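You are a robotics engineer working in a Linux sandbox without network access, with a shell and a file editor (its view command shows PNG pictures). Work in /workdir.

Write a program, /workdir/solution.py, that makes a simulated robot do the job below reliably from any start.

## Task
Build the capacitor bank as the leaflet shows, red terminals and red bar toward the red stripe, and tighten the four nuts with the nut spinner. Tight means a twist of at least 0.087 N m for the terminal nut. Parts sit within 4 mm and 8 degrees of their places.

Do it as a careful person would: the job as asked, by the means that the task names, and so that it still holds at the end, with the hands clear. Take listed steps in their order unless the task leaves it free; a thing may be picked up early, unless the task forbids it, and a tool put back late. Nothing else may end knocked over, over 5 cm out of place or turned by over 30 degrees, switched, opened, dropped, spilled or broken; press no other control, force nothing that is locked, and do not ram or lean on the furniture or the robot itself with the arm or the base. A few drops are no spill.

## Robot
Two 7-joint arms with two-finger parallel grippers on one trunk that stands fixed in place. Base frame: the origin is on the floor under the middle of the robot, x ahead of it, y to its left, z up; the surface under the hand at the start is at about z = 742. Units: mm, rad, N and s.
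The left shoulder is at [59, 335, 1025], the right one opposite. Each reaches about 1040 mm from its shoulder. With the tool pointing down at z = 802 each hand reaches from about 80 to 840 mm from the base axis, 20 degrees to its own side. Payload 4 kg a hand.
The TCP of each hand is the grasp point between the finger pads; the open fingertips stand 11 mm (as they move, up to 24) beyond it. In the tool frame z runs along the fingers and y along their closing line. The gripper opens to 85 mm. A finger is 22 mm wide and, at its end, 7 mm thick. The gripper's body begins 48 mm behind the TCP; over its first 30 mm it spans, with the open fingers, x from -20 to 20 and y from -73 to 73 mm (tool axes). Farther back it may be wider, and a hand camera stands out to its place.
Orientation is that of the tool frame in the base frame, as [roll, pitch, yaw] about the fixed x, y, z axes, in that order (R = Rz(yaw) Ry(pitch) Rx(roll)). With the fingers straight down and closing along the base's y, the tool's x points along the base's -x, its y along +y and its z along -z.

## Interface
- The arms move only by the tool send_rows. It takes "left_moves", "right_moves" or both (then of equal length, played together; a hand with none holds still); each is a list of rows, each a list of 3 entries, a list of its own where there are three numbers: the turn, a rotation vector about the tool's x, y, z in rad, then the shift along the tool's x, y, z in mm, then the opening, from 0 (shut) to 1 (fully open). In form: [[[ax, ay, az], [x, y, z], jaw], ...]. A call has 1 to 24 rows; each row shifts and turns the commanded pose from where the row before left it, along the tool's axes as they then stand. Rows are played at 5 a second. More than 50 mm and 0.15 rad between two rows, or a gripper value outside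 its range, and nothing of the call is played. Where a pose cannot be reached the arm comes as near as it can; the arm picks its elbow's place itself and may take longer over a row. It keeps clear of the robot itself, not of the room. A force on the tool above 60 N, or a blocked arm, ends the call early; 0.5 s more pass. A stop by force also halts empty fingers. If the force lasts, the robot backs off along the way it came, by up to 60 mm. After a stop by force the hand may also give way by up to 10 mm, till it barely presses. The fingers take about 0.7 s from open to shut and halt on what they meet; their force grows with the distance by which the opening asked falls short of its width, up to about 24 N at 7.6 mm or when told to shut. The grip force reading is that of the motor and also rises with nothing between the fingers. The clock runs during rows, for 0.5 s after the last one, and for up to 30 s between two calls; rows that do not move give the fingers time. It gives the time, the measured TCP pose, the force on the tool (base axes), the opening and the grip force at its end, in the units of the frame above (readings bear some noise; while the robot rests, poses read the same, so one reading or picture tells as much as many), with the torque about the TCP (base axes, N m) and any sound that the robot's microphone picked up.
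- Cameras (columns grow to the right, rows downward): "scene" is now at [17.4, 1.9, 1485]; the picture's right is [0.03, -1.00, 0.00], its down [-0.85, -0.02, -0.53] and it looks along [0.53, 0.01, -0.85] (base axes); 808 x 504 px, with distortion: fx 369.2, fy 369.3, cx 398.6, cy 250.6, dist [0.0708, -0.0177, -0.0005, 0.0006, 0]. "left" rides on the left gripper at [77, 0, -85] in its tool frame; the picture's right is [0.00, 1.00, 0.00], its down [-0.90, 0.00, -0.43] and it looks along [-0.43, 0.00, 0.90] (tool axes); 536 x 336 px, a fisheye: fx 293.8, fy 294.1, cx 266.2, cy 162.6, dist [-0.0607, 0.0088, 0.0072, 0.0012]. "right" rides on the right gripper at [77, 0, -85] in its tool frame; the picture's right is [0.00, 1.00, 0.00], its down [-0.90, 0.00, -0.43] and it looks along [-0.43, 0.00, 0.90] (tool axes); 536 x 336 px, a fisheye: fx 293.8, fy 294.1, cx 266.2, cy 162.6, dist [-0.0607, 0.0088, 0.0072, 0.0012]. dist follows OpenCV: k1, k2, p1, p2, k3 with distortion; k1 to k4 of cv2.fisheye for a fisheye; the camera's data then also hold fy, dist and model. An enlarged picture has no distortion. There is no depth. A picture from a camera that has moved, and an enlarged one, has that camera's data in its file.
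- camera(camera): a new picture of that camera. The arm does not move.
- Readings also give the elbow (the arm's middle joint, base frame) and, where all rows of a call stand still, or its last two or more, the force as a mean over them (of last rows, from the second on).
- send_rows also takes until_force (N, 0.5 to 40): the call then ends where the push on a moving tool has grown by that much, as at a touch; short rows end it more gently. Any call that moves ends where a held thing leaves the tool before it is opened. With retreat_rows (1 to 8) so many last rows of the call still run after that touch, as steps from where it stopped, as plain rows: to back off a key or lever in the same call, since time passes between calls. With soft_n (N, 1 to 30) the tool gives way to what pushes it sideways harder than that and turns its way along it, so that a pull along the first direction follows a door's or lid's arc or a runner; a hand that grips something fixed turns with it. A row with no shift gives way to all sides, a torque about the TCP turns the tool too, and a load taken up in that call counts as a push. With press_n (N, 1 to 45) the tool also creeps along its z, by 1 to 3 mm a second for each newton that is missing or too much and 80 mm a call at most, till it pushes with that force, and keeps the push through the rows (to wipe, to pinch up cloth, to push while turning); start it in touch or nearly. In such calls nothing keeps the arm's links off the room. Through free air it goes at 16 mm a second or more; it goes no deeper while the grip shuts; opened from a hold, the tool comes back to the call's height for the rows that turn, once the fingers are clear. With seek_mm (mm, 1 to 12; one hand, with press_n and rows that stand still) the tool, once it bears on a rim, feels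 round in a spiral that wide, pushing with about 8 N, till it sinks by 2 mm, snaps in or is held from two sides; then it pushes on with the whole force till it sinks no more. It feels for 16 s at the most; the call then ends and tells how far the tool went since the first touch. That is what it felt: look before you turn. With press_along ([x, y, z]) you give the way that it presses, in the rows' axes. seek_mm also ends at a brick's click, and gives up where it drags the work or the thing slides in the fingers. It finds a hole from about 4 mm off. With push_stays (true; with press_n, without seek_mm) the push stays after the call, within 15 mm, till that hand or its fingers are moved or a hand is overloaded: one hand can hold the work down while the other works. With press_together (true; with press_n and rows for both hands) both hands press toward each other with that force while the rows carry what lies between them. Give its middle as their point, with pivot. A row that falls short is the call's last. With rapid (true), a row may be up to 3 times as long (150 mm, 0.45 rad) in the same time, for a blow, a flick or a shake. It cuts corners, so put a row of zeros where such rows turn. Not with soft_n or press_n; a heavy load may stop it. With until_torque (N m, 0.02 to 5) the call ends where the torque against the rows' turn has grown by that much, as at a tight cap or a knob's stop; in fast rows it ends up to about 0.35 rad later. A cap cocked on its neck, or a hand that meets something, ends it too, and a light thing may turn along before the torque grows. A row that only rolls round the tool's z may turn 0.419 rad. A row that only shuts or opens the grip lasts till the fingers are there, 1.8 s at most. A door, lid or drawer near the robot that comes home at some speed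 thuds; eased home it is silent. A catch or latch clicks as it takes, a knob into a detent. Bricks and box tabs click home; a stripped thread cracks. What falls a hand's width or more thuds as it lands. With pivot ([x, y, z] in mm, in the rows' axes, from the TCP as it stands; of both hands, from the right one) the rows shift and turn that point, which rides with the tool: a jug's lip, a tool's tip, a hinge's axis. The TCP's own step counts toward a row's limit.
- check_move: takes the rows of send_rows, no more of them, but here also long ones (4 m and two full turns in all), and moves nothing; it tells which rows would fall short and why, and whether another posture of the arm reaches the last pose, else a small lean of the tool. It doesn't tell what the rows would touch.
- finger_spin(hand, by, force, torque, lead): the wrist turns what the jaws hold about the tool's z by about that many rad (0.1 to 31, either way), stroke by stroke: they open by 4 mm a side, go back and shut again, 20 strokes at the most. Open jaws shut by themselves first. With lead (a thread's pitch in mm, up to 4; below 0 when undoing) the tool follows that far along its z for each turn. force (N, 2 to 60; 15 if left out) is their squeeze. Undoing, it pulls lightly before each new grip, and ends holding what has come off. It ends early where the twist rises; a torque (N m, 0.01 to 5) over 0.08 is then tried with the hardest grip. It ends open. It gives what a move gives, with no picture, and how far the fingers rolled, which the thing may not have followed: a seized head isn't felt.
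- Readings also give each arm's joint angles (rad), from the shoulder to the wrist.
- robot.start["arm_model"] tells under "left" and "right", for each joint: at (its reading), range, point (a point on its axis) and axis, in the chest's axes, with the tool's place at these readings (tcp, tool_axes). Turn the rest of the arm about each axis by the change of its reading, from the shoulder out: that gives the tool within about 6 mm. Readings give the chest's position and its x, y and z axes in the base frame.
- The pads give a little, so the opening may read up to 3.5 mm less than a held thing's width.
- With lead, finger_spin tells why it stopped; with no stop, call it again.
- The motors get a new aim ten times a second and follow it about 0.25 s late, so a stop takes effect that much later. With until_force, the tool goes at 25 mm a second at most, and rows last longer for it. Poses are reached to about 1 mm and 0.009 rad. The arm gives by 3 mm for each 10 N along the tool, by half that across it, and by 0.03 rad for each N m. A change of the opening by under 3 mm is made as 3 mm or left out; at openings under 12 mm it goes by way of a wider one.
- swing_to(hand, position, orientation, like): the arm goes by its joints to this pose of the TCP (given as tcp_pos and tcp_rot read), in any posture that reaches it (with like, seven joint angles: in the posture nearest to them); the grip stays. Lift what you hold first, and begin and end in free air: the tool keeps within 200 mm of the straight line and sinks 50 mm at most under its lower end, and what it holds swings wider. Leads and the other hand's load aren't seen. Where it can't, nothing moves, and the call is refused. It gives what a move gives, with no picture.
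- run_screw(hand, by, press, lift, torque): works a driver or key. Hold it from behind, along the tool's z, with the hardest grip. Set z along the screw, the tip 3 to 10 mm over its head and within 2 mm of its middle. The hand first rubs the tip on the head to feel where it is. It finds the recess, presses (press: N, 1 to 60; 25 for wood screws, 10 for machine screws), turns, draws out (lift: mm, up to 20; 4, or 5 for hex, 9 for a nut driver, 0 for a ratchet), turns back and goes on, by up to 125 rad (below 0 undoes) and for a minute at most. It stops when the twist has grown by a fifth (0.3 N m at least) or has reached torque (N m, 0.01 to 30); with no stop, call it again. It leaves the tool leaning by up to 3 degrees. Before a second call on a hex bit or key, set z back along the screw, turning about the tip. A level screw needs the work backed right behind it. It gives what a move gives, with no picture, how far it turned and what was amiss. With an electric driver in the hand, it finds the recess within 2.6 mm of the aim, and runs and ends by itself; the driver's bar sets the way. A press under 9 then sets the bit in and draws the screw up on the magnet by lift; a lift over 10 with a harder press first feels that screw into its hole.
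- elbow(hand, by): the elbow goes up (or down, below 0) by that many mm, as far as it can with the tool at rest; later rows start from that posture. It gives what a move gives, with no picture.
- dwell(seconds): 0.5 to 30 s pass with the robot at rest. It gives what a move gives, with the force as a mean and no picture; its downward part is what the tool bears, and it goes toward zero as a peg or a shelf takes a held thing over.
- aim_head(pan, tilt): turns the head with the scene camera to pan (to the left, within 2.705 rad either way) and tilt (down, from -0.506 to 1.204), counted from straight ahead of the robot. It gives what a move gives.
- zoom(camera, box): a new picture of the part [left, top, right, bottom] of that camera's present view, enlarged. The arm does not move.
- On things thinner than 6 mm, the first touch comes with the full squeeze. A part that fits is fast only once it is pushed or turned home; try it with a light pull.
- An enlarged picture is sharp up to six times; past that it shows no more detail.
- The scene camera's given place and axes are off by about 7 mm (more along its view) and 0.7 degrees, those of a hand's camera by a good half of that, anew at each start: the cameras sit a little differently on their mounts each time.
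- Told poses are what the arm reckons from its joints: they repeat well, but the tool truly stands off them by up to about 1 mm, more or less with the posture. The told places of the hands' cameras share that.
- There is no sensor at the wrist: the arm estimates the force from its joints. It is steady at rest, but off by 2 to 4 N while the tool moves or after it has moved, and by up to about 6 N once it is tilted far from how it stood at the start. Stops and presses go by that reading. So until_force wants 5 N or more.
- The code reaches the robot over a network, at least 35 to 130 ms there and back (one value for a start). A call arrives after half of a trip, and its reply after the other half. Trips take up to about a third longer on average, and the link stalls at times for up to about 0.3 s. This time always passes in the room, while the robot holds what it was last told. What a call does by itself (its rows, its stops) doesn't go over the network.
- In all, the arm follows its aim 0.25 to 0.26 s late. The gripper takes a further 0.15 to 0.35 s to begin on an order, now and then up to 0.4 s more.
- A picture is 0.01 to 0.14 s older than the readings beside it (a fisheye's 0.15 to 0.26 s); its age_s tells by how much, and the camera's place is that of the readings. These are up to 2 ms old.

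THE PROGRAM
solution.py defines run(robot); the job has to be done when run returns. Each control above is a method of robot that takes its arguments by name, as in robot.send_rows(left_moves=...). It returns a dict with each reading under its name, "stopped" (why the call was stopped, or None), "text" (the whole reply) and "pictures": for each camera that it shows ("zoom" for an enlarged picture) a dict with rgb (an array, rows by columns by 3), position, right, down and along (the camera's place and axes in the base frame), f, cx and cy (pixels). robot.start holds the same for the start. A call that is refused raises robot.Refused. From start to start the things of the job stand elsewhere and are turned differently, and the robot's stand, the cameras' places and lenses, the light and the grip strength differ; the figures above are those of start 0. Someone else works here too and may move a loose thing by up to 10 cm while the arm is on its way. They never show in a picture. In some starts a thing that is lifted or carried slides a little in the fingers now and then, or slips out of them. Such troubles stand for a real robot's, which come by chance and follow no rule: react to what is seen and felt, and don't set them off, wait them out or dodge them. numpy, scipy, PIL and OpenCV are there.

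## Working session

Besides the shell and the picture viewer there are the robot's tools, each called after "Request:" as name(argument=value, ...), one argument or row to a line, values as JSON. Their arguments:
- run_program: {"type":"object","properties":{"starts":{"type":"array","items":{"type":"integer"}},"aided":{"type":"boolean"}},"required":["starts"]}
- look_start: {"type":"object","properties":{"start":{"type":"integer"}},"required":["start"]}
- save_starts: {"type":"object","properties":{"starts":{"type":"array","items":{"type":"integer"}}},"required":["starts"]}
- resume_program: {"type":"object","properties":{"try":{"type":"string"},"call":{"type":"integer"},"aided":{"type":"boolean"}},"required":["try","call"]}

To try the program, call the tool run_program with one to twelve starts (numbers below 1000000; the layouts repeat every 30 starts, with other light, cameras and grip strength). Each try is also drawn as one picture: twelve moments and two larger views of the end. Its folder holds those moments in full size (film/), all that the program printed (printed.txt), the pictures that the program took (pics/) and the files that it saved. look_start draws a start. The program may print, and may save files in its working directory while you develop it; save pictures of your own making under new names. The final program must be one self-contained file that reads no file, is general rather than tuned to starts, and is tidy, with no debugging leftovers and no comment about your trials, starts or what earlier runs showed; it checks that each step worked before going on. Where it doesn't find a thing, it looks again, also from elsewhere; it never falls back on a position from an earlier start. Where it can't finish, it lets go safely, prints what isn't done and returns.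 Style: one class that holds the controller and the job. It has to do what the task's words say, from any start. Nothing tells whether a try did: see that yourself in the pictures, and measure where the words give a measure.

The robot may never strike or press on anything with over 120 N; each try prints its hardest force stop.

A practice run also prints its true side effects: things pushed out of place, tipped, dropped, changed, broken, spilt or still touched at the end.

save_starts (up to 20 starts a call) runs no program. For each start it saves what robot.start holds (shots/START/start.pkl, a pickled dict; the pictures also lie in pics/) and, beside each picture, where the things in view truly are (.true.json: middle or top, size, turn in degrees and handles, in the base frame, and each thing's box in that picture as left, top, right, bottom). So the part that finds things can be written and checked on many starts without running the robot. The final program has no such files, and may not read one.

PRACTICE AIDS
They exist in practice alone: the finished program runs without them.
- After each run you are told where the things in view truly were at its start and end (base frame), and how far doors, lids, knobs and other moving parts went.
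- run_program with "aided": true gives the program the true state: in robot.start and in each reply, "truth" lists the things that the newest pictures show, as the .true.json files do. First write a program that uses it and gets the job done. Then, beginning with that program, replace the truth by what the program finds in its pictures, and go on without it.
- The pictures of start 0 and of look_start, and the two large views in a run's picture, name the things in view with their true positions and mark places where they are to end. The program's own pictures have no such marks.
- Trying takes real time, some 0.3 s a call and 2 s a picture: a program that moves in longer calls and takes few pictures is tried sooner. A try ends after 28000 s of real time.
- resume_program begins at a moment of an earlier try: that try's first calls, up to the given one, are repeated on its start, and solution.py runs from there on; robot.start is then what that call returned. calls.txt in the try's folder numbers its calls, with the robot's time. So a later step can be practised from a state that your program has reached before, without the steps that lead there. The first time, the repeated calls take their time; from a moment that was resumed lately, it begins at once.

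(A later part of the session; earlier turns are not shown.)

View /tmp/r.png

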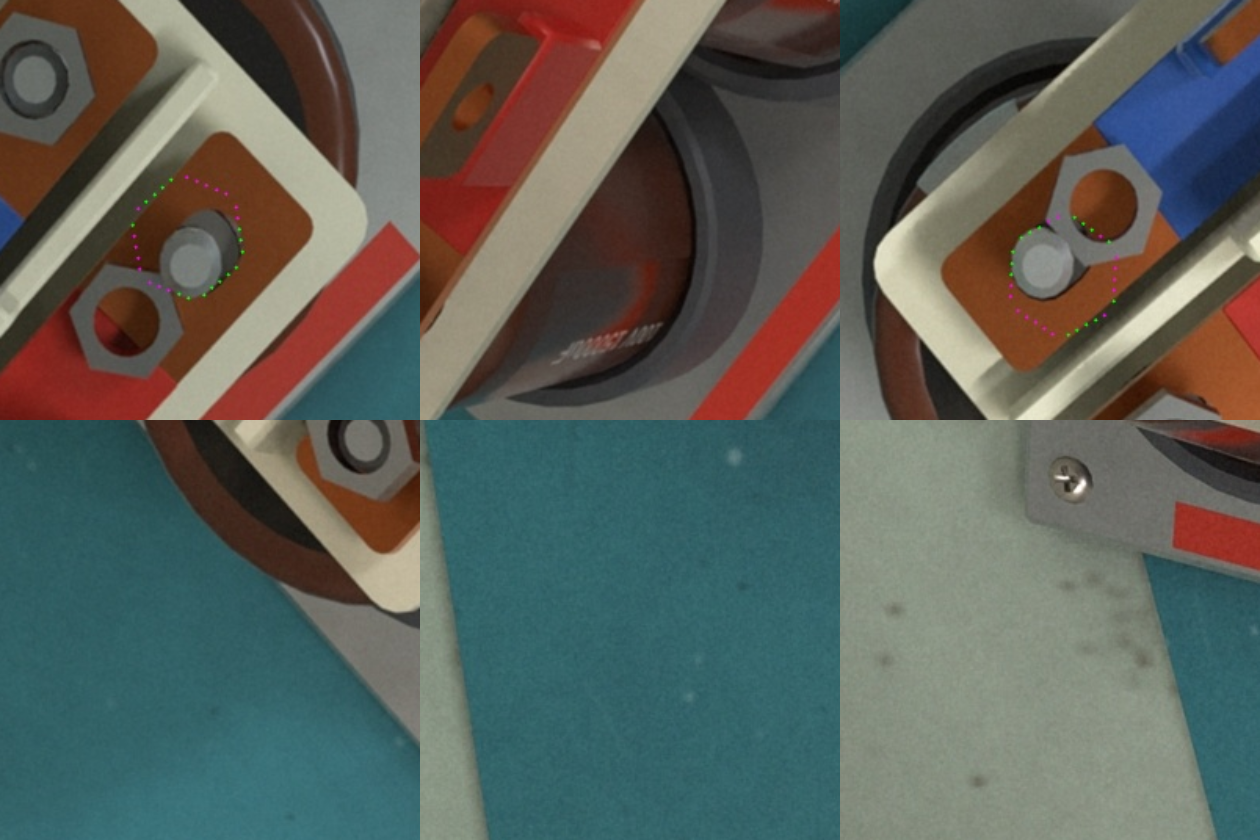

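```bash
cd /workdir; ls; ls dev runs; wc -l src/main.py; sed -n 1,420p src/main.py
```

```text
__pycache__
dev
mk.sh
mont.py
pics
pr.sh
runs
shots
solution.py
src
start0
dev:
__pycache__
ba.py
base.py
body_new.py
col.py
d2.py
d3.py
d4.py
d5.py
d6.py
d7.py
d8.py
d9.py
dims.py
e1.py
e2.py
e3.py
h1.py
head_new.py
hook.py
hook_old.py
ik.py
lay.py
m1.py
m2.py
m3.py
m4.py
m5.py
main_v1.py
main_v2.py
main_v3.py
main_v4.py
main_v5.py
main_v6.py
main_v7.py
main_v8.py
mock.py
s1.py
s2.py
s3.py
s4.py
t.py
tickets
v1.py
v10.py
v11.py
v12.py
v13.py
v14.py
v15.py
v2.py
v3.py
v4.py
v5.py
v6.py
v7.py
v8.py
v9.py
vis.py
w1.py
w2.py
x1.py
x10.py
x11.py
x12.py
x13.py
x14.py
x15.py
x2.py
x3.py
x4.py
x5.py
x6.py
x7.py
x8.py
x9.py

runs:
001_start0
003_start1
004_start1
005_start1
006_start1
007_start30
008_start33
008_start35
008_start41
008_start42
009_start43
010_start43
011_start43
012_start43
013_start43
014_start43
015_start43
016_start43
017_start43
018_start2
018_start4
018_start60
018_start61
018_start63
018_start65
018_start71
018_start72
019_start30
019_start31
019_start33
019_start37
019_start38
019_start39
019_start40
019_start43
020_start123
020_start35
020_start43
020_start61
020_start92
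020_start94
021_start150
021_start151
021_start152
021_start153
021_start154
021_start155
021_start156
021_start157
021_start158
021_start159
021_start160
021_start161
022_start161
023_start161
024_start180
024_start181
024_start182
024_start183
024_start184
024_start185
024_start186
024_start187
024_start188
024_start189
024_start190
024_start191
025_start161
026_start181
026_start183
026_start184
026_start187
026_start188
026_start189
026_start192
026_start193
026_start194
026_start210
026_start212
026_start215
027_start240
027_start241
027_start242
027_start243
027_start244
027_start245
027_start246
027_start247
027_start248
027_start249
027_start250
027_start251
028_start15
028_start16
028_start17
028_start18
028_start19
028_start20
028_start21
028_start22
028_start23
028_start24
028_start25
028_start26
029_start270
029_start271
029_start272
029_start273
029_start274
029_start275
029_start276
029_start277
029_start278
029_start279
029_start280
029_start281
1671 src/main.py
"""Builds the capacitor bank from its leaflet and tightens the four nuts with the nut spinner."""
from collections import Counter, namedtuple

import cv2
import numpy as np
from numpy.linalg import inv, norm
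from scipy.spatial.transform import Rotation

# The robot and the table, in mm. ACROSS is how far a hand may go to the other side while the other arm is parked.
HANDS = ("left", "right")
SIDE = {"left": 1, "right": -1}
SHOULDER = {"left": np.array([59.0, 335.0, 1025.0]), "right": np.array([59.0, -335.0, 1025.0])}
ACROSS = {"left": 240.0, "right": 170.0}
UPPER_ARM, FOREARM, WRIST_TO_TCP = 420.8, 314.4, 309.0
LEAST_SPAN, MOST_SPAN, MOST_ROLL = 246.0, 725.0, 2.95
FULL_OPENING = 85.0
TABLE = 742.0
CRUISE, PARKED = TABLE + 210, TABLE + 438
MAT = np.array([0.52, 1.0, 1.06], np.float32)

# The parts, in mm. A part's frame lies in the middle of its underside; the plate's stripe is toward its -y.
# The spinner's frame lies on its axis in the yellow collar, with x toward the socket.
RINGS = (-31.0, 31.0)
ROWS = (-11.0, 11.0)
PEGS = (-63.0, -21.0, 21.0, 63.0)
PLATE_TOP, CAN_TOP, COLLAR_TOP, STUD_TOP = 5.0, 80.0, 85.3, 96.0
HOLDER_TOP, PEG_TOP, NUT_HEIGHT, BAR_THICKNESS = 8.0, 16.0, 4.8, 2.7
BAR_TOP = PLATE_TOP + COLLAR_TOP + BAR_THICKNESS
TAB_TIP = (0.0, -5.2, 27.2)
SPINNER_TIP = (134.3, 0.0, 0.0)
LEAFLET_LEAN = 0.472
BARS = ("red bar", "blue bar")
CAPACITORS = ("capacitor 1", "capacitor 2")
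STUDS = {"nut 1": (RINGS[0], ROWS[0]), "nut 2": (RINGS[1], ROWS[1]), "nut 3": (RINGS[1], ROWS[0]), "nut 4": (RINGS[0], ROWS[1])}
LOOSE = ("leaflet", "holder", "spinner", "barrier") + BARS + CAPACITORS

# For each kind of part: how high over its seat it first meets the bank, and how much wider the fingers open to leave it.
SEATING = {"capacitor": (25, 12), "barrier": (16, 7), "red bar": (10.7, 7), "blue bar": (10.7, 7)}

# A stroke's turn (five flats and half the socket's play) and the wrist's roll at its start; the push, in N, that keeps
# the bank from turning on the mat; and the twist to reach: 0.087 N m, the socket's friction and a margin for the noise.
STROKE, WOUND_ROLL = np.radians(314), 2.8
PUSH, TIGHT = 11, 0.22

# The turn that takes a nut from its stud's tip down to the bar (at 1 mm a turn), and the one back to the middle of the socket's play.
THREAD, SLACK = 6 * 2 * np.pi, 0.16

# A grasp: the tool's frame in the thing's frame, the thing's width there, the opening to come with, and how much
# worse it is than the best grasp. A hold: what a hand has, its frame in the tool's frame, and its width.
# A way: the hand and grasp to take a thing with, and the tool's pose at the place where it is to go.
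Grasp = namedtuple("Grasp", "frame width opening drawback")
Hold = namedtuple("Hold", "name frame width")
Way = namedtuple("Way", "hand grasp goal")


# Geometry

def frame(position=(0, 0, 0), turn=(0, 0, 0)):
    """The 4 x 4 frame with that origin and rotation vector, or a stack of them."""
    result = np.zeros(np.shape(position)[:-1] + (4, 4))
    result[..., :3, :3] = Rotation.from_rotvec(turn).as_matrix()
    result[..., :3, 3] = position
    result[..., 3, 3] = 1
    return result


def flat(x, y, z, yaw=0.0):
    return frame((x, y, z), (0, 0, yaw))


def downward(x, y, z, yaw):
    """A tool frame with the fingers straight down and its x axis toward yaw."""
    return flat(x, y, z, yaw) @ frame(turn=(np.pi, 0, 0))


def lifted(pose, by):
    return frame((0, 0, by)) @ pose


def backed(tool, by):
    return tool @ frame((0, 0, -by))


def turn_of(pose):
    return Rotation.from_matrix(pose[:3, :3]).as_rotvec()


def yaw_of(pose):
    return np.arctan2(pose[1, 0], pose[0, 0])


def apart(first, second):
    """The distance between two frames, seen from above."""
    return norm((first - second)[:2, 3])


def between(start, goal, step, turn):
    """Poses along the straight way from start to goal, at most step mm and turn rad from each other."""
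    shift, spin = goal[:3, 3] - start[:3, 3], turn_of(inv(start) @ goal)
    count = int(max(1, np.ceil(norm(shift) / step), np.ceil(norm(spin) / turn)))
    return [frame(shift * part) @ start @ frame(turn=spin * part) for part in np.arange(1, count + 1) / count]


def wrap(angle):
    return (angle + np.pi) % (2 * np.pi) - np.pi


def place(pose, points):
    return np.asarray(points, float) @ pose[:3, :3].T + pose[:3, 3]


def grid(xs, ys, zs):
    return np.array([(x, y, z) for x in xs for y in ys for z in zs], float)


def shares(count):
    """The middles of about count equal shares of the span from 0 to 1."""
    return (np.arange(round(count)) + 0.5) / max(1, round(count))


def contour(x, y, half_x, half_y, corner, z, spacing=2.0):
    """Points round a level rectangle with rounded corners (or a circle), and their outward normals."""
    points, normals = [], []
    for quarter in range(4):
        axes = flat(0, 0, 0, quarter * np.pi / 2)[:3, :3]
        out, across = (half_x, half_y) if quarter % 2 == 0 else (half_y, half_x)
        for part in shares(2 * (across - corner) / spacing):
            points.append(axes @ (out, (2 * part - 1) * (across - corner), 0))
            normals.append(axes[:, 0])
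        for angle in shares(corner * np.pi / 2 / spacing) * np.pi / 2:
            normals.append(axes @ (np.cos(angle), np.sin(angle), 0))
            points.append(axes @ (out - corner, across - corner, 0) + corner * normals[-1])
    return np.array(points) + (x, y, z), np.array(normals)


def circle(x, y, radius, z, spacing=2.0):
    return contour(x, y, radius, radius, radius, z, spacing)


def solid_points(solids):
    """Points spread through solids, each given as (x, y, half length, half width, bottom, top, corner radius)."""
    points = []
    for x, y, half_x, half_y, bottom, top, corner in solids:
        xs, ys = np.linspace(-half_x, half_x, 12 if half_y < 4 else 5), np.linspace(-half_y, half_y, 2 + int(half_y / 6))
        box = grid(xs, ys, np.linspace(bottom, top, 4))
        core = np.clip(box, (corner - half_x, corner - half_y, bottom), (half_x - corner, half_y - corner, top))
        rim = (box - core) * corner / np.maximum(norm(box - core, axis=1, keepdims=True), corner + 1e-9)
        points.append(core + rim + (x, y, 0))
    return np.vstack(points)


def clearance(points, pose, solids):
    """How far each point is from the solids of a thing in that pose; below zero inside them."""
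    local = place(inv(pose), points)
    nearest = np.full(local.shape[:-1], np.inf)
    for x, y, half_x, half_y, bottom, top, corner in solids:
        beyond = abs(local[..., :2] - (x, y)) - (half_x - corner, half_y - corner)
        aside = norm(np.maximum(beyond, 0), axis=-1) + np.minimum(beyond.max(axis=-1), 0) - corner
        over = np.maximum(bottom - local[..., 2], local[..., 2] - top)
        distance = np.hypot(np.maximum(aside, 0), np.maximum(over, 0)) + np.minimum(np.maximum(aside, over), 0)
        nearest = np.minimum(nearest, distance)
    return nearest


# The robot's shape

MOUNT = frame((77, 0, -85), (0, -0.4447, 0)) @ flat(0, 0, 0, np.pi / 2)


def other_hand(hand):
    return HANDS[hand == "left"]


def bearing(hand, position):
    """Distance and direction of a position from the hand's shoulder, seen from above."""
    x, y = position[:2] - SHOULDER[hand][:2]
    return np.hypot(x, y), np.arctan2(y, x)


def reach(height):
    """How far from its shoulder a downward hand gets at that height."""
    return np.sqrt(MOST_SPAN ** 2 - (height + WRIST_TO_TCP - SHOULDER["left"][2]) ** 2)


def roll_of(hand, tool):
    """The wrist's roll in that downward pose; at zero the camera is on the far side."""
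    return wrap(yaw_of(tool) - bearing(hand, tool[:3, 3])[1])


def above(hand, position, height, roll):
    """The reachable downward pose at that height that is nearest to position."""
    own_side = np.array([position[0], SIDE[hand] * max(SIDE[hand] * position[1], -ACROSS[hand])])
    distance, direction = bearing(hand, own_side)
    x, y = SHOULDER[hand][:2] + np.clip(distance, 250, reach(height)) * np.array([np.cos(direction), np.sin(direction)])
    return downward(x, y, height, direction + roll)


def rolled(hand, point, roll, tip):
    """The downward pose with that roll of the wrist in which tip, given in the tool's frame, is at point."""
    return downward(*point, bearing(hand, point)[1] + roll) @ frame(-tip)


def posture(hand, tool):
    """With the elbow straight up: the span from shoulder to wrist, and the arm's direction, lean and bend."""
    wrist = place(tool, (0, 0, -WRIST_TO_TCP))
    distance, direction = bearing(hand, wrist)
    span = norm(wrist - SHOULDER[hand])
    bend = np.arccos(np.clip((span ** 2 - UPPER_ARM ** 2 - FOREARM ** 2) / (2 * UPPER_ARM * FOREARM), -1, 1))
    lean = np.arctan2(distance, wrist[2] - SHOULDER[hand][2]) - np.arctan2(FOREARM * np.sin(bend), UPPER_ARM + FOREARM * np.cos(bend))
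    return span, direction, lean, bend


def ease_of(hand, tool):
    """How well the arm gets to that pose and back from it: below zero it does not, and one is as good as it gets."""
    span, direction, lean, bend = posture(hand, tool)
    forearm = (flat(0, 0, 0, direction) @ frame(turn=(0, lean + bend, 0)))[:3, 2]
    tilt = np.arccos(np.clip(-tool[2, 2], -1, 1))
    return min(1, (MOST_SPAN - posture(hand, backed(tool, 30))[0]) / 40, (span - LEAST_SPAN) / 20,
               (2.0 - np.arccos(np.clip(forearm @ tool[:3, 2], -1, 1))) / 0.15,
               (MOST_ROLL - 0.5 * tilt - abs(roll_of(hand, tool))) / 0.4, (ACROSS[hand] + SIDE[hand] * tool[1, 3]) / 25)


def easiest_across(pose, height):
    """The hand, and the tool's frame at that height in pose, with which it is easiest to close the fingers along the pose's y."""
    options = [(hand, downward(0, 0, height, yaw)) for hand in HANDS for yaw in (0, np.pi)]
    return max(options, key=lambda option: ease_of(option[0], pose @ option[1]) + 0.1 * (option[0] == "left"))


def fingertip(opening):
    """How far the fingertips stand beyond the TCP."""
    return np.sqrt(57 ** 2 - (opening / 2 - 6.3) ** 2) - 33


def gripper_solids(opening):
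    """The gripper in its tool frame: body, wrist, camera and, from the fifth on, the fingers."""
    inner, tip = opening / 2, fingertip(opening)
    solids = [(0, 0, 20, min(73, 63 + inner / 3), -78, -48, 0), (0, 0, 45, 45, -200, -78, 45), (55, 0, 15, 45, -150, -120, 0),
              (84, 0, 18, 22, -120, -78, 0), (0, 0, 20, min(73, inner + 50), -50, tip - 52, 0)]
    for side in (-1, 1):
        solids += [(0, side * (inner + 3.5), 11, 3.5, tip - 37.5, tip, 0),
                   (0, side * (inner + 9.5), 8, 3, tip - 37.5, tip - 6, 0),
                   (0, side * (inner + 15), 14, 15, tip - 52, tip - 37.5, 0)]
    return solids


# The things: their shapes, and how they are taken. A fallen part has a level frame on the table under it.

BAR_SOLIDS = [(0, 0, 41, 7, 0, BAR_THICKNESS, 2), (0, -5.2, 8.5, 1.2, 0, 26.5, 0)]
FALLEN_BAR_SOLIDS = [(1, 0, 4, 41, 0, 14, 0), (14, 0, 12.5, 8.5, 0, 10, 0)]

SOLIDS = {
    "plate": [(0, 0, 75, 42, 0, PLATE_TOP, 0)] + [(x, 0, 29.5, 29.5, 0, 27, 29.5) for x in RINGS],
    "capacitor": [(0, 0, 24.5, 24.5, 0, CAN_TOP, 24.5)] + [(0, y, 5.9, 5.9, CAN_TOP, COLLAR_TOP, 5.9) for y in ROWS]
                 + [(0, y, 3, 3, COLLAR_TOP, STUD_TOP, 3) for y in ROWS],
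    "barrier": [(0, 0, 46, 23, 0, 2.5, 3), (0, 0, 45, 1.25, 0, 10, 0), (0, 0, 15, 1.25, 0, 22, 0)],
    "red bar": BAR_SOLIDS,
    "blue bar": BAR_SOLIDS,
    "holder": [(0, 0, 80, 18, 0, HOLDER_TOP, 0)] + [(x, 0, 4, 4, HOLDER_TOP, PEG_TOP, 4) for x in PEGS],
    "nut": [(0, 0, 5.4, 5.4, 0, NUT_HEIGHT, 5.4)],
    "stud": [(0, 0, 3, 3, -10, 0, 3)],
    "spinner": [(-42.5, 0, 52.5, 15, -15, 15, 10), (125, 0, 8, 4, -4, 4, 0), (60, 0, 50, 1.3, -1.3, 1.3, 0)],
    "leaflet": [(0, 50, 210, 50, 0, 297, 0)],
    "fallen capacitor": [(0, 0, 40, 25, 0, 50, 0), (48, 0, 8, 14, 11, 39, 0)],
    "fallen barrier": [(0, 0, 46, 18, 0, 32, 0)],
    "fallen red bar": FALLEN_BAR_SOLIDS,
    "fallen blue bar": FALLEN_BAR_SOLIDS,
    "fallen nut": [(0, 0, 5.8, 5.8, 0, 10, 5.8)],
}


def grasp_at(tips, yaw, width, opening, drawback=0.0, tilt=(0, 0), aside=0.0):
    """The grasp with that point between the fingertips, aside from their middle; yaw and tilt are in degrees."""
    tool = downward(*tips, np.radians(yaw)) @ frame(turn=np.radians([*tilt, 0])) @ frame((-aside, 0, -fingertip(width)))
    return Grasp(tool, width, opening, drawback)


def grasps_at(tips, yaws, width, opening, drawback=0.0):
    """Grasps from straight above and, for places at the ends of the reach, with a small lean."""
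    return [grasp_at(tips, yaw, width, opening, drawback + abs(lean) / 35, (0, lean)) for lean in (0, 10, -10) for yaw in yaws]


def pinches(opening, height):
    """Grasps of a nut from all sides, by the fingers' middle or nearer their edges, with their tips at that height."""
    return [grasp_at((0, 0, height), yaw, 10, opening, abs(aside) / 14 + height / 10, aside=aside)
            for aside in range(-9, 10, 3) for yaw in range(0, 360, 10)]


BAR_GRASPS = grasps_at((0, -5.2, 13), (0, 180), 2.5, 16) + grasps_at((0, -5.2, 14), (90, -90), 18.5, 30, 0.35)
FALLEN_BAR_GRASPS = [grasp_at((17, 0, 2.6), 0, 19, 32, tilt=(0, -10))]

# A nut is held a little aside, so that on one side the fingers' corners clear the nut next to it in the bank.
NUT_ASIDE = 1.7
GRASPS = {
    "capacitor": grasps_at((0, 0, 54), (0, 180), 50, 70) + grasps_at((0, 0, 54), (25, -25, 155, -155), 50, 70, 0.1)
                 + grasps_at((0, 0, 54), (55, -55, 90, -90, 125, -125), 50, 70, 0.3),
    "barrier": grasps_at((0, 0, 5.5), (0, 180), 2.5, 20) + grasps_at((0, 0, 12.5), (90, -90), 30, 44, 0.35),
    "red bar": BAR_GRASPS,
    "blue bar": BAR_GRASPS,
    "nut": [grasp_at((0, 0, 1.1), yaw, 10, 18, aside=aside) for aside in (-NUT_ASIDE, NUT_ASIDE) for yaw in range(30, 360, 60)],
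    "spinner": [grasp_at((0, 0, -10), 0, 27, 50)],
    "fallen capacitor": [grasp_at((-2.7, 0, 16.2), 0, 50, 68, tilt=(0, -28))],
    "fallen barrier": [grasp_at((0, 10.5, 24), yaw, 2.5, 18, tilt=(tilt, 0)) for yaw, tilt in ((0, -50), (180, 50))],
    "fallen red bar": FALLEN_BAR_GRASPS,
    "fallen blue bar": FALLEN_BAR_GRASPS,
    "fallen nut": pinches(20, 2.3),
}

# A nut on its edge ends up held across its rim or by its faces. Makeshift grasps only serve to get a thing out of a tight spot.
EDGE_GRASPS = [grasp_at((0, 0, 2), 0, 10, 20), grasp_at((0, 0, 2), 90, NUT_HEIGHT, 20)]
MAKESHIFT_BAR_GRASPS = [grasp_at((1.3, y, 4 + abs(lean) / 8), yaw, BAR_THICKNESS, 16, abs(lean) / 50, (0, lean))
                        for y in (-28, 28) for yaw in (90, -90) for lean in (0, 18, -18)]
MAKESHIFT_GRASPS = {
    "nut": pinches(14, 1.1) + pinches(14, 2.3),
    "fallen nut": pinches(14, 2.3),
    "spinner": [grasp_at((x, 0, -10), yaw, 28, 46) for x in (0, -40, -70) for yaw in (0, 180)],
    "fallen capacitor": [grasp_at((x, 0, 17), yaw, 50, 60, norm(tilt) / 50, tilt) for x in (-25, 0, 25) for yaw in (0, 180)
                         for tilt in ((0, 0), (0, 20), (0, -20), (15, 0), (-15, 0))],
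    "fallen red bar": MAKESHIFT_BAR_GRASPS,
    "fallen blue bar": MAKESHIFT_BAR_GRASPS,
}
DRIVING_GRASPS = [Grasp(frame((-48, 0, 0), (0, np.pi / 2, 0)) @ flat(0, 0, 0, turn), 29.5, 56, 0) for turn in (np.pi / 2, -np.pi / 2)]

# How things lie on the table, if not level, and how a fallen part is turned and held to leave it standing.
LYING = {"spinner": frame((0, 0, 13.3), (0, 0.038, 0)), "leaflet": frame(turn=(-LEAFLET_LEAN, 0, 0))}
RIGHTED = {
    "fallen capacitor": frame((0, 0, 40), np.radians([0, -90, 0])) @ frame((0, 0, -25)),
    "fallen barrier": frame((0, 0, 27), np.radians([100, 0, 0])) @ frame((0, -10.5, -24)),
    "fallen red bar": frame((0, 0, 22), np.radians([0, -72, 0])) @ frame((-17, 0, -2.6)),
    "fallen blue bar": frame((0, 0, 22), np.radians([0, -72, 0])) @ frame((-17, 0, -2.6)),
    "fallen nut": frame((0, 0, 18), np.radians([0, -50, 0])) @ frame((0, 0, -2)),
}


def kind_of(name):
    return name.rstrip(" 1234")


def lying(kind):
    return LYING.get(kind, np.eye(4))


def top_of(kind):
    return max(solid[5] for solid in SOLIDS[kind])


def radius_of(kind):
    return norm(solid_points(SOLIDS[kind])[:, :2], axis=1).max()


def ways_to(kind, poses, grasps=GRASPS):
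    """All ways of bringing a thing of that kind into one of these poses."""
    return [Way(hand, grasp, pose @ grasp.frame) for hand in HANDS for grasp in grasps.get(kind, ()) for pose in poses]


def middle_of(kind, pose):
    """The point to look at when a thing is measured."""
    return place(pose, {"capacitor": (0, 0, CAN_TOP), "spinner": (20, 0, 0)}.get(kind, (0, 0, 0)))


# The things' colours, by which they are found

def ramp(value, low, high):
    return np.clip((value - low) / (high - low), 0, 1)


def colour_maps(rgb):
    """How well each pixel fits each colour; rgb is scaled so that the mat reads as MAT."""
    red, green, blue = cv2.split(cv2.GaussianBlur(rgb, (0, 0), 0.9))
    total = red + green + blue + 0.25
    warm, yellow, light = (red - (green + blue) / 2) / total, (green - blue) / total, total / 2.83
    neutral = ramp(abs(warm - 0.02), 0.13, 0.08) * ramp(abs(yellow - 0.02), 0.10, 0.06)
    maps = {
        "blue": ramp(yellow, -0.07, -0.13),
        "red": ramp(warm - 1.5 * yellow, 0.15, 0.28),
        "reddish": ramp(warm - 1.5 * yellow, 0.02, 0.08) * ramp(warm, 0.03, 0.09),
        "tan": ramp(warm, 0.05, 0.11) * ramp(yellow, 0.03, 0.07) * ramp(yellow, 0.27, 0.21),
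        "yellow": ramp(yellow, 0.14, 0.20),
        "grey": neutral * ramp(yellow, 0.06, 0.03),
        "light": neutral * ramp(light, 0.9, 1.25),
        "dark": neutral * ramp(light, 1.15, 0.85),
    }
    maps["mat"] = ramp(warm, -0.06, -0.12) * (1 - maps["blue"])
    maps["ground"] = np.maximum(maps["mat"], ramp(warm, 0.04, 0.09) * ramp(yellow, 0.02, 0.05))
    maps.update({"not " + colour: 1 - maps[colour] for colour in ("mat", "light")})
    maps["any"] = np.full_like(light, 0.5)
    return maps


def on_leaflet(xs, heights):
    return grid(xs, [0], heights) @ np.array([[1, 0, 0], [0, 0, 0], [0, np.tan(LEAFLET_LEAN), 1]])


def on_fallen_barrier(xs, ys):
    return place(frame((0, 0, 16.7), (np.radians(40), 0, 0)), grid(xs, ys, [0]))


def bar_patches(colour):
    return [(colour, grid([-17, -12, -6, 0, 6, 12, 17], [-2, 3], [3]), 1.5),
            ("tan", grid([-38, -24, 24, 38], [-3, 3], [3]), 1),
            ("not mat", grid([-6, 0, 6], [-5.2], [15, 24]), 0.7),
            ("mat", contour(0, 0, 45, 11, 2, 1, 9)[0], 0.7)]


def fallen_bar_patches(colour):
    return [(colour, grid([7, 10, 13], [-6, 0, 6], [5]), 1.5),
            ("tan", grid([18, 21, 24], [-6, 6], [2]), 1.5),
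            ("not mat", grid([1.3], [-39, -30, -20, 20, 30, 39], [12]), 1.5),
            ("mat", np.vstack([grid([16, 23], [-11.5, 11.5], [1]), grid([29.5], [-5, 5], [1])]), 1),
            ("mat", np.vstack([grid([-7, 10], [-35, -20, 20, 35], [7]), grid([1.3], [-45, 45], [7])]), 1)]


# What each kind of thing looks like: (colour, points in the level frame under it, weight).
PATCHES = {
    "plate": [("grey", np.vstack([grid([-69, 69], [-25, -8, 8, 25], [5]), grid([-55, -25, 0, 25, 55], [36], [5])]), 1),
              ("reddish", grid(np.arange(-45, 46, 10), [-36.5], [5]), 1),
              ("mat", contour(0, 0, 80, 47, 2, 2, 18)[0], 1)],
    "capacitor": [("reddish", circle(0, 0, 22.3, 80, 9)[0], 1),
                  ("dark", np.vstack([grid([-14, 14], [-3, 3, 9], [80]), grid([-9, 9], [2], [80])]), 1),
                  ("red", circle(0, -11, 7.8, 80, 4)[0], 0.7),
                  ("not mat", grid([0], [0], [35, 45, 55]), 0.5),
```

```bash
cd /workdir; sed -n 420,800p src/main.py
```

```text
                  ("not mat", grid([0], [0], [35, 45, 55]), 0.5),
                  ("mat", circle(0, 0, 33, 45, 12)[0], 0.7)],
    "barrier": [("light", np.vstack([grid([-42, -19, 0, 19, 42], [-19, -9, 9, 19], [3]), grid([-31, 31], [-20, 20], [3])]), 1.5),
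                ("not light", grid([-33, -29, 29, 33], [-11, 11], [2]), 1),
                ("mat", contour(0, 0, 50, 27, 2, 1, 12)[0], 1)],
    "red bar": bar_patches("red"),
    "blue bar": bar_patches("blue"),
    "holder": [("tan", grid([-76, -52, -42, -32, -10, 0, 10, 32, 42, 52, 76], [-13, 13], [8]), 2),
               ("mat", contour(0, 0, 85, 24, 2, 4, 16)[0], 1)],
    "nut": [("grey", circle(0, 0, 4.2, 5, 2)[0], 1), ("ground", circle(0, 0, 9.5, 3, 3)[0], 2)],
    "spinner": [("yellow", grid([-90, -84], [-8, 8], [17]), 1),
                ("dark", grid([-65, -52, -39, -26], [-9, 0, 9], [17]), 1),
                ("yellow", grid([-5, 3], [-7, 0, 7], [17]), 1),
                ("not mat", grid(np.arange(25, 130, 10), [0], [12]), 1),
                ("mat", grid(np.arange(25, 100, 12), [-8, 8], [12]), 1)],
    "leaflet": [("light", np.vstack([on_leaflet(np.arange(-195, 196, 30), [8]), on_leaflet([-204, 204], [30, 60, 90])]), 2),
                ("not light", on_leaflet([-45, -15, 15, 90, 135, 180], [55]), 1),
                ("mat", grid(np.arange(-195, 196, 30), [-8], [0]), 1),
                ("not light", on_leaflet([-218, 218], [10, 25, 40]), 0.4)],
    "fallen capacitor": [("reddish", np.vstack([grid([-36, -12, 12, 36], [-22, 22], [32]), grid([-36, -12, 12, 36], [-10, 10], [47])]), 2),
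                         ("not mat", grid([46, 50], [-12, -8, -4, 0, 4, 8, 12], [25]), 0.4),
                         ("mat", grid([-47], [-12, 0, 12], [25]), 0.7),
                         ("mat", np.vstack([grid([-30, 0, 30], [-29, 29], [25]), grid([47], [-21, 21], [25])]), 1)],
    "fallen barrier": [("light", on_fallen_barrier([-43, -20, 0, 20, 43], [-20, 0, 20]), 2),
                       ("not light", on_fallen_barrier([-34, -28, 28, 34], [-11, 11]), 1),
                       ("not light", np.vstack([on_fallen_barrier([-49, 49], [-20, 0, 20]), on_fallen_barrier([-35, 0, 35], [-27, 27])]), 2)],
    "fallen red bar": fallen_bar_patches("red"),
    "fallen blue bar": fallen_bar_patches("blue"),
    "fallen nut": [("grey", grid([-1.2, 1.2], [-1.2, 1.2], [10]), 1), ("ground", circle(0, 0, 8.5, 5, 3)[0], 2)],
}


def project(view, points):
    seen = place(inv(view["camera"]), points)
    return seen[..., :2] / np.maximum(seen[..., 2:], 1.0) * view["f"] + view["centre"]


def sample(image, pixels, border=cv2.BORDER_REPLICATE):
    return cv2.remap(image, pixels.astype(np.float32), None, cv2.INTER_LINEAR, borderMode=border, borderValue=0.2)


def rise_between(before, after, middle):
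    """How many mm the things round middle have risen from one picture to the next."""
    points = middle + grid(range(-25, 26), range(-25, 26), [0])[None]
    seen = sample(before["smooth"], project(before, points))
    return np.argmin([abs(sample(after["smooth"], project(after, points + (0, 0, rise))) - seen).mean() for rise in range(14)])


def search(view, kind, low, high, height, count=1, cell=2.0):
    """The places between the corners low and high where a thing of that kind, lying at that height, fits the picture best.

    Returns pairs of a score from 0 to 1 and a frame, the best first.
    """
    patches = PATCHES[kind]
    pad = int(max(norm(points[:, :2], axis=1).max() for _, points, _ in patches) / cell) + 2
    xs, ys = (start + cell * np.arange(-pad, (end - start) // cell + pad) for start, end in zip(low, high))
    rows, columns = len(xs) - 2 * pad, len(ys) - 2 * pad
    plane = np.stack(np.meshgrid(xs, ys, [height], indexing="ij"), axis=-1)[:, :, 0]
    layers = {(colour, z): sample(view["maps"][colour], project(view, plane + (0, 0, z)), cv2.BORDER_CONSTANT)
              for colour, points, _ in patches for z in set(points[:, 2])}
    yaws = np.arange(-120, -59, 2) if kind == "leaflet" else [0] if "nut" in kind else np.arange(-180, 180, 4)
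    best, best_yaw = np.zeros((rows, columns)), np.zeros((rows, columns))
    for yaw in np.radians(yaws):
        total = 0
        for colour, points, weight in patches:
            cells = np.rint(place(flat(0, 0, 0, yaw), points)[:, :2] / cell).astype(int) + pad
            found = sum(layers[colour, z][i:i + rows, j:j + columns] for (i, j), z in zip(cells, points[:, 2]))
            total = total + weight * np.log(0.02 + found / len(points))
        score = np.exp(total / sum(weight for _, _, weight in patches))
        best_yaw[score > best] = yaw
        best = np.maximum(best, score)
    places = []
    for _ in range(count):
        i, j = np.unravel_index(best.argmax(), best.shape)
        places.append((best[i, j], flat(xs[i + pad], ys[j + pad], height, best_yaw[i, j]) @ lying(kind)))
        best[np.hypot(*np.ogrid[-i:rows - i, -j:columns - j]) * cell < min(35, 1.3 * radius_of(kind))] = 0
    return places


# The things' edges, by which they are measured

def level_edge(outline, inside, outside="any", keep=slice(None)):
    """An edge to look for: its points, their tangents and outward normals, and the colours on its two sides."""
    points, normals = outline[0][keep], outline[1][keep]
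    return points, np.cross((0, 0, 1), normals), normals, inside, outside


def facing(outline, eye):
    return np.sum((eye - outline[0]) * outline[1], axis=1) > 0


def far_edge(outline, eye, inside, outside="any"):
    return level_edge(outline, inside, outside, ~facing(outline, eye))


def slab_edge(outline, thickness, eye, inside, outside="any", keep=slice(None)):
    """The border of a flat piece: the foot of the sides that face the eye, and the top of the others."""
    points = outline[0] + np.outer(~facing(outline, eye), (0, 0, thickness))
    return level_edge((points, outline[1]), inside, outside, keep)


def hole(outline):
    return outline[0], -outline[1]


def flanks(centres, axis, radius, eye, inside, outside="any"):
    """The two side lines of a round rod as the eye sees them."""
    toward = np.cross(axis, np.cross(eye - centres, axis))
    distance = norm(toward, axis=1, keepdims=True)
    toward, cosine = toward / distance, np.minimum(np.reshape(radius, (-1, 1)) / distance, 1)
    normals = [cosine * toward + side * np.sqrt(1 - cosine ** 2) * np.cross(axis, toward) for side in (-1, 1)]
    points = np.vstack([centres + np.reshape(radius, (-1, 1)) * normal for normal in normals])
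    return points, np.tile(axis, (len(points), 1)).astype(float), np.vstack(normals), inside, outside


def hexagon(z):
    turns = [flat(0, 0, z, side * np.pi / 3) for side in range(6)]
    points = np.vstack([place(turn, grid([5], np.linspace(-2, 2, 5), [0])) for turn in turns])
    return points, np.repeat([turn[:3, 0] for turn in turns], 5, axis=0)


def spinner_edges(eye):
    """The spinner's edges. From afar, its bright steel mirrors the mat at the rims and looks thinner."""
    from_behind = eye[0] < -100
    shaft, socket = (3.3, 7.25) if norm(eye[1:]) < 125 else (2.9, 6.5)
    rods = [(np.arange(-8, 4, 2.0), [12.3, 12.5, 12.8, 13.0, 13.2, 13.1], "yellow"),
            (np.arange(40 if from_behind else 16, 105, 4.0), shaft, "any"), (np.arange(114, 134, 1.5), socket, "any")]
    bands = [(-14.5, 12, -1, 0.7, "yellow", "dark"), (SPINNER_TIP[0] - 0.3, socket - 0.15, 1, 0.2, "any", "any")]
    if from_behind:
        bands += [(105.7, shaft, 1, 0.3, "any", "any"), (112.3, socket, 1, -0.8, "any", "any")]
    else:
        rods += [(np.arange(-80, -40, 2.0), np.linspace(16.4, 16.0, 20), "dark")]
        bands += [(-79, 16.3, 1, 0.7, "yellow", "dark")]
    found = [flanks(grid(stations, [0], [0]), (1, 0, 0), radius, eye, colour) for stations, radius, colour in rods]
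    for x, radius, way, least_facing, inside, outside in bands:
        points, normals = (place(frame(turn=(0, np.pi / 2, 0)), part) for part in circle(0, 0, radius, 0, radius / 8))
        keep = normals[:, 1:] @ eye[1:] / norm(eye[1:]) > least_facing
        outward = np.tile((way, 0.0, 0.0), (keep.sum(), 1))
        found.append((points[keep] + (x, 0, 0), np.cross((1, 0, 0), normals[keep]), outward, inside, outside))
    return found


def edges(kind, eye):
    """The edges by which a thing is measured, as seen from eye; all in the thing's own frame."""
    if kind == "plate":
        found = [slab_edge(contour(0, 0, 74.3, 41.3, 1, 0.3, 4), 4.6, eye, "not mat", "mat"),
                 level_edge(contour(0, -36.5, 50, 3.4, 0, PLATE_TOP, 4), "reddish", "grey")]
        for x in RINGS:
            found += [far_edge(circle(x, 0, 30, 28.2, 4), eye, "dark"), far_edge(hole(circle(x, 0, 25.6, 27.3, 4)), eye, "dark")]
        return found
    if kind == "capacitor":
        found = [far_edge(circle(0, 0, 24.8, 78, 3), eye, "reddish"),
                 level_edge(hole(circle(0, 0, 19.6, 79.8, 3)), "reddish", "dark"),
                 level_edge(circle(0, ROWS[0], 9.1, 80.3, 1.5), "red")]
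        return found + [far_edge(circle(0, y, 5.9, COLLAR_TOP - 0.5, 1.5), eye, "grey") for y in ROWS]
    if kind == "barrier":
        return [slab_edge(contour(0, 0, 46, 23, 3, 0, 3), 2.5, eye, "light")] + [
            slab_edge(hole(contour(x, y, 7.5, 6.3, 6.3, 0)), 2.5, eye, "light") for x in RINGS for y in ROWS]
    if kind in BARS:
        outline = contour(0, 0, 41, 7, 2, 0, 1.5)
        return [slab_edge(outline, BAR_THICKNESS, eye, "tan", keep=abs(outline[0][:, 0]) > 22),
                level_edge(contour(0, -5.2, 8.5, 1.25, 0, 26.6, 1.2), "tan")] + [
            slab_edge(hole(contour(x, 0, 4.5, 3.5, 3.5, 0, 1.5)), BAR_THICKNESS, eye, "tan") for x in RINGS]
    if kind == "holder":
        return [slab_edge(contour(0, 0, 80, 18, 1, 0, 4), 7.5, eye, "tan")]
    if kind == "nut":
        return [level_edge(hexagon(NUT_HEIGHT), "grey")]
    if kind == "stud":
        return [level_edge(circle(0, 0, radius, z, 0.5), "any") for radius, z in ((2, 0), (3, -1))]
    return spinner_edges(eye)


def edges_in_view(view, kind, pose, blockers):
    """Yields those points of each edge that nothing hides, with what it takes to probe across them.

    That is: the points, the step across the edge that moves them by one pixel, their pixels, the edge's normals
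    in the picture, the mm per pixel, and the colours inside and outside.
    """
    eye = view["camera"][:3, 3]
    steps = np.r_[1.5:30:1.5, 30:220:3]
    for points, tangents, normals, inside, outside in edges(kind, place(inv(pose), eye)):
        spots = place(pose, points)
        distance = norm(eye - spots, axis=1, keepdims=True)
        rays = spots[:, None] + steps[:, None] * ((eye - spots) / distance)[:, None]
        pixels = project(view, spots)
        clear = ((pixels > 4) & (pixels < np.array(view["rgb"].shape[1::-1]) - 5)).all(axis=1)
        for other, solids in [(pose, SOLIDS[kind][1:])] + list(blockers) + view["gripper"]:
            clear &= (clearance(rays, other, solids) > np.minimum(0.12 * steps - 0.3, 1.2)).all(axis=1)
        if clear.any():
            along, out = (20 * (project(view, place(pose, points + 0.05 * way)) - pixels) for way in (tangents, normals))
            across = along[:, ::-1] * (1, -1) / norm(along, axis=1, keepdims=True)
            gain = np.sum(across * out, axis=1, keepdims=True)
            columns = points, normals / np.maximum(abs(gain), 0.2), pixels, across * np.sign(gain), distance / view["f"]
            yield *(column[clear] for column in columns), inside, outside


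def edge_merit(view, near, far, inside, outside):
    """The colour's step between two sets of pixels, and how well those between two others fit an edge's colours."""
    step = sample(view["smooth"], near[1]) - sample(view["smooth"], near[0])
    strength = norm(step - 0.5 * step.mean(axis=2, keepdims=True), axis=2)
    within, beyond, other = (sample(view["maps"][colour], pixels) for colour, pixels in zip((inside, inside, outside), (*far, far[1])))
    return strength, np.minimum(strength / 0.15, 1 + 0.3 * strength) * (0.15 + within) * (1.15 - beyond) * (0.5 + other)


def find_edges(view, kind, pose, span, blockers):
    """Looks up to span mm to both sides of the thing's edges.

    Returns, for each edge point in plain view: the point, the pixel where the edge was found,
    the edge's normal in mm per pixel, and how clear the edge was (0 to 1).
    """
    results = [(np.zeros((0, 3)), np.zeros((0, 2)), np.zeros((0, 2)), np.zeros(0))]
    for points, _, pixels, across, scale, inside, outside in edges_in_view(view, kind, pose, blockers):
        limit = int(np.ceil(2 * max(span / scale.mean(), 2)))
        offsets = np.arange(-limit, limit + 1) / 2
        probes = [pixels[:, None] + (offsets + shift)[:, None] * across[:, None] for shift in (-1, 1, -3, 3)]
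        strength, merit = edge_merit(view, probes[:2], probes[2:], inside, outside)
        merit *= (strength >= np.roll(strength, 1, axis=1)) & (strength >= np.roll(strength, -1, axis=1))
        best = (merit * np.exp(-0.7 * (2 * offsets / limit) ** 2))[:, 1:-1].argmax(axis=1) + 1
        each = np.arange(len(best))
        before, at, after = (strength[each, best + shift] for shift in (-1, 0, 1))
        offset = offsets[best] + 0.25 * np.clip((before - after) / np.minimum(before - 2 * at + after, -1e-6), -2, 2)
        results.append((points, pixels + offset[:, None] * across, across * scale, ramp(merit[each, best], 0.04, 0.3)))
    return tuple(np.concatenate(column) for column in zip(*results))


def scan(views, kind, guess, spread, axes, blockers):
    """Tries many poses within twice spread of guess; returns, in units of spread, the one that lies best on the edges."""
    seen = [(view, edge) for view in views for edge in edges_in_view(view, kind, guess, blockers)]
    random = np.random.default_rng(0)
    trials = random.uniform(-2, 2, (3000, 6)) * (spread > 0)
    for scatter in (0.25, 0.1, 0.04):
        poses = axes @ frame(*np.hsplit(trials * spread, 2)) @ inv(axes) @ guess
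        total = np.zeros(len(trials))
        for view, (points, pixel_step, _, _, scale, inside, outside) in seen:
            probes = [project(view, (points + way * pixel_step) @ poses[:, :3, :3].transpose(0, 2, 1) + poses[:, None, :3, 3])
                      for way in np.array([-1, 1]) * max(1.5, (0.3 + 1.5 * scatter) / scale.mean())]
            total += edge_merit(view, probes, probes, inside, outside)[1].sum(axis=1)
        best = trials[np.argsort(-total * (1 - 0.01 * np.sum(trials ** 2, axis=1)))[:25]]
        trials = np.repeat(best, 40, axis=0) + scatter * random.normal(size=(1000, 6)) * (spread > 0)
    return best[0]


def fit(views, kind, guess, spread, axes, blockers=(), start=(0,) * 6, spans=(2.5, 1.5, 1, 0.7), camera_spread=(0,) * 6):
    """Fits a thing's edges to the pictures, beginning at start (in units of spread).

    spread tells how far off guess may be, along and about axes, and camera_spread the same for the camera's mount.
    Returns the pose, the share of its edges that agree, and the mount's change.
    """
    spread = np.r_[spread, camera_spread]
    free = np.flatnonzero(spread)

    def moved(values):
        change = np.zeros(12)
        change[free] = values * spread[free]
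        mount = frame(change[6:9], change[9:])
        pose = axes @ frame(change[:3], change[3:6]) @ inv(axes) @ guess
        return pose, [dict(view, camera=view["camera"] @ mount) for view in views], mount

    def misses(values):
        pose, shifted, _ = moved(values)
        return np.concatenate([np.sum((project(view, place(pose, points)) - pixels) * normals, axis=1)
                               for view, (points, pixels, normals, _) in zip(shifted, found)])

    values = np.r_[start, np.zeros(6)][free]
    for span in spans:
        pose, shifted, _ = moved(values)
        found = [find_edges(view, kind, pose, span, blockers) for view in shifted]
        clarity = np.concatenate([columns[3] for columns in found])
        if len(clarity) < 12:
            return guess, 0.0, np.eye(4)
        for tolerance in np.array([0.6, 0.4, 0.25, 0.25]) * span:
            miss = misses(values)
            slopes = np.column_stack([(misses(values + 1e-4 * unit) - miss) / 1e-4 for unit in np.eye(len(free))])
            weights = clarity / (1 + (miss / tolerance) ** 2) ** 2 * 2000 * len(views) / len(miss)
            values -= np.linalg.solve(slopes.T * weights @ slopes + np.eye(len(free)), slopes.T * weights @ miss + values)
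    pose, _, mount = moved(values)
    pixel_size = np.concatenate([norm(columns[2], axis=1) for columns in found])
    return pose, np.mean((clarity > 0.3) & (abs(misses(values)) < np.maximum(0.45, 1.7 * pixel_size))), mount


def locate(views, kind, guess, spread, wide_spread, axes, blockers=()):
    """A thing's pose and the share of its edges that agree: within spread of guess or, if that fits poorly, wide_spread."""
    pose, agreement, _ = fit(views, kind, guess, spread, axes, blockers)
    if agreement < 0.85:
        start = scan(views, kind, guess, np.array(wide_spread), axes, blockers)
        other, other_agreement, _ = fit(views, kind, guess, wide_spread, axes, blockers, start, (1.5, 1, 0.7))
        if other_agreement > agreement + 0.04:
            return other, other_agreement
    return pose, agreement


class Builder:
    """Controls both arms and does the job. A step that goes wrong raises RuntimeError and is begun afresh."""

    def __init__(self, robot):
        self.robot, self.readings, self.lens = robot, robot.start, robot.start["pictures"]
        self.opening = dict.fromkeys(HANDS, FULL_OPENING)
        self.level = dict.fromkeys(HANDS, TABLE)
        self.correction, self.gain = {}, {}
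        self.things, self.held = {}, {}
        self.fallen, self.mounted, self.tight = set(), [], []
        self.misses, self.turned, self.idle_twists = Counter(), Counter(), {hand: [] for hand in HANDS}
        self.overview = self.spinner_home = None

    # Arms

    def call(self, control, **arguments):
        """Uses one of the robot's controls, and notices when a held thing has slipped out."""
        self.readings = getattr(self.robot, control)(**arguments)
        stopped = self.readings["stopped"]
        for hand, hold in list(self.held.items()):
            if self.width(hand) < 0.6 * hold.width or f"({hand} hand): the held thing left" in (stopped or ""):
                self.release(hand, 10)
                raise RuntimeError(f"the {hold.name} has slipped out of the {hand} hand")
        return stopped

    def tool(self, hand):
        turn = Rotation.from_euler("xyz", self.readings[hand + "_tcp_rot"]).as_rotvec()
        return frame(self.readings[hand + "_tcp_pos"], turn)

    def width(self, hand):
        return self.readings[hand + "_width"]

    def play(self, hand, poses, **options):
        """Sends the hand through these poses and tells why it was stopped, if it was."""
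        rows = []
        for before, after in zip([self.tool(hand)] + poses, poses):
            step = inv(before) @ after
            only_rolls = norm(step[:3, 3]) < 1.2 and norm(turn_of(step)[:2]) < 0.004
            parts = [before] + between(before, after, 45, 0.4 if only_rolls else 0.14)
            for step in (inv(first) @ second for first, second in zip(parts, parts[1:])):
                rows.append([turn_of(step).tolist(), step[:3, 3].tolist(), self.opening[hand] / FULL_OPENING])
        for first in range(0, len(rows), 24):
            stopped = self.call("send_rows", **{hand + "_moves": rows[first:first + 24]}, **options)
            if stopped:
                return stopped
        return None

    def follow(self, hand, poses):
        """Plays poses through free air; the hand has to arrive."""
        stopped = self.play(hand, poses)
        miss = inv(poses[-1]) @ self.tool(hand)
        if stopped or norm(miss[:3, 3]) > 10 or norm(turn_of(miss)) > 0.05:
            raise RuntimeError(f"the {hand} hand did not arrive ({stopped or 'out of reach'})")

    def move(self, hand, goal, step=40.0):
        self.follow(hand, between(self.tool(hand), goal, step, 0.13))

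    def settle(self, hand, goal):
        """Moves to goal and corrects what the arm misses sideways."""
        for _ in range(4):
            self.move(hand, goal, 25)
            if apart(self.tool(hand), goal) < 0.5:
                return

    def approach(self, hand, goal, force=8.0, step=4.0):
        """Goes gently to goal, or until it touches something, and tells how many mm short it ended."""
        self.play(hand, between(self.tool(hand), goal, step, 0.13), until_force=force)
        return (inv(self.tool(hand)) @ goal)[2, 3]

    def grip(self, hand, opening):
        """Drives the fingers to that opening and returns the one that they reach."""
        self.opening[hand] = float(min(opening, FULL_OPENING))
        self.play(hand, [self.tool(hand)] * 3)
        return self.width(hand)

    def swing(self, hand, goal):
        """Goes by the joints to a downward pose, with the elbow straight up."""
        _, direction, lean, bend = posture(hand, goal)
        joints = [-SIDE[hand] * direction, lean, 0, bend, 0, np.pi - lean - bend, -SIDE[hand] * roll_of(hand, goal)]
        orientation = Rotation.from_matrix(goal[:3, :3]).as_euler("xyz")
        stopped = self.call("swing_to", hand=hand, position=goal[:3, 3].tolist(), orientation=orientation.tolist(),
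                            like=[float(angle) for angle in joints])
        if stopped:
            raise RuntimeError(f"the {hand} arm was stopped ({stopped})")

    def cruise(self, hand):
        """The height at which the hand, and what hangs from it, passes over everything on the table."""
        if hand not in self.held:
            return CRUISE
        hold = self.held[hand]
```

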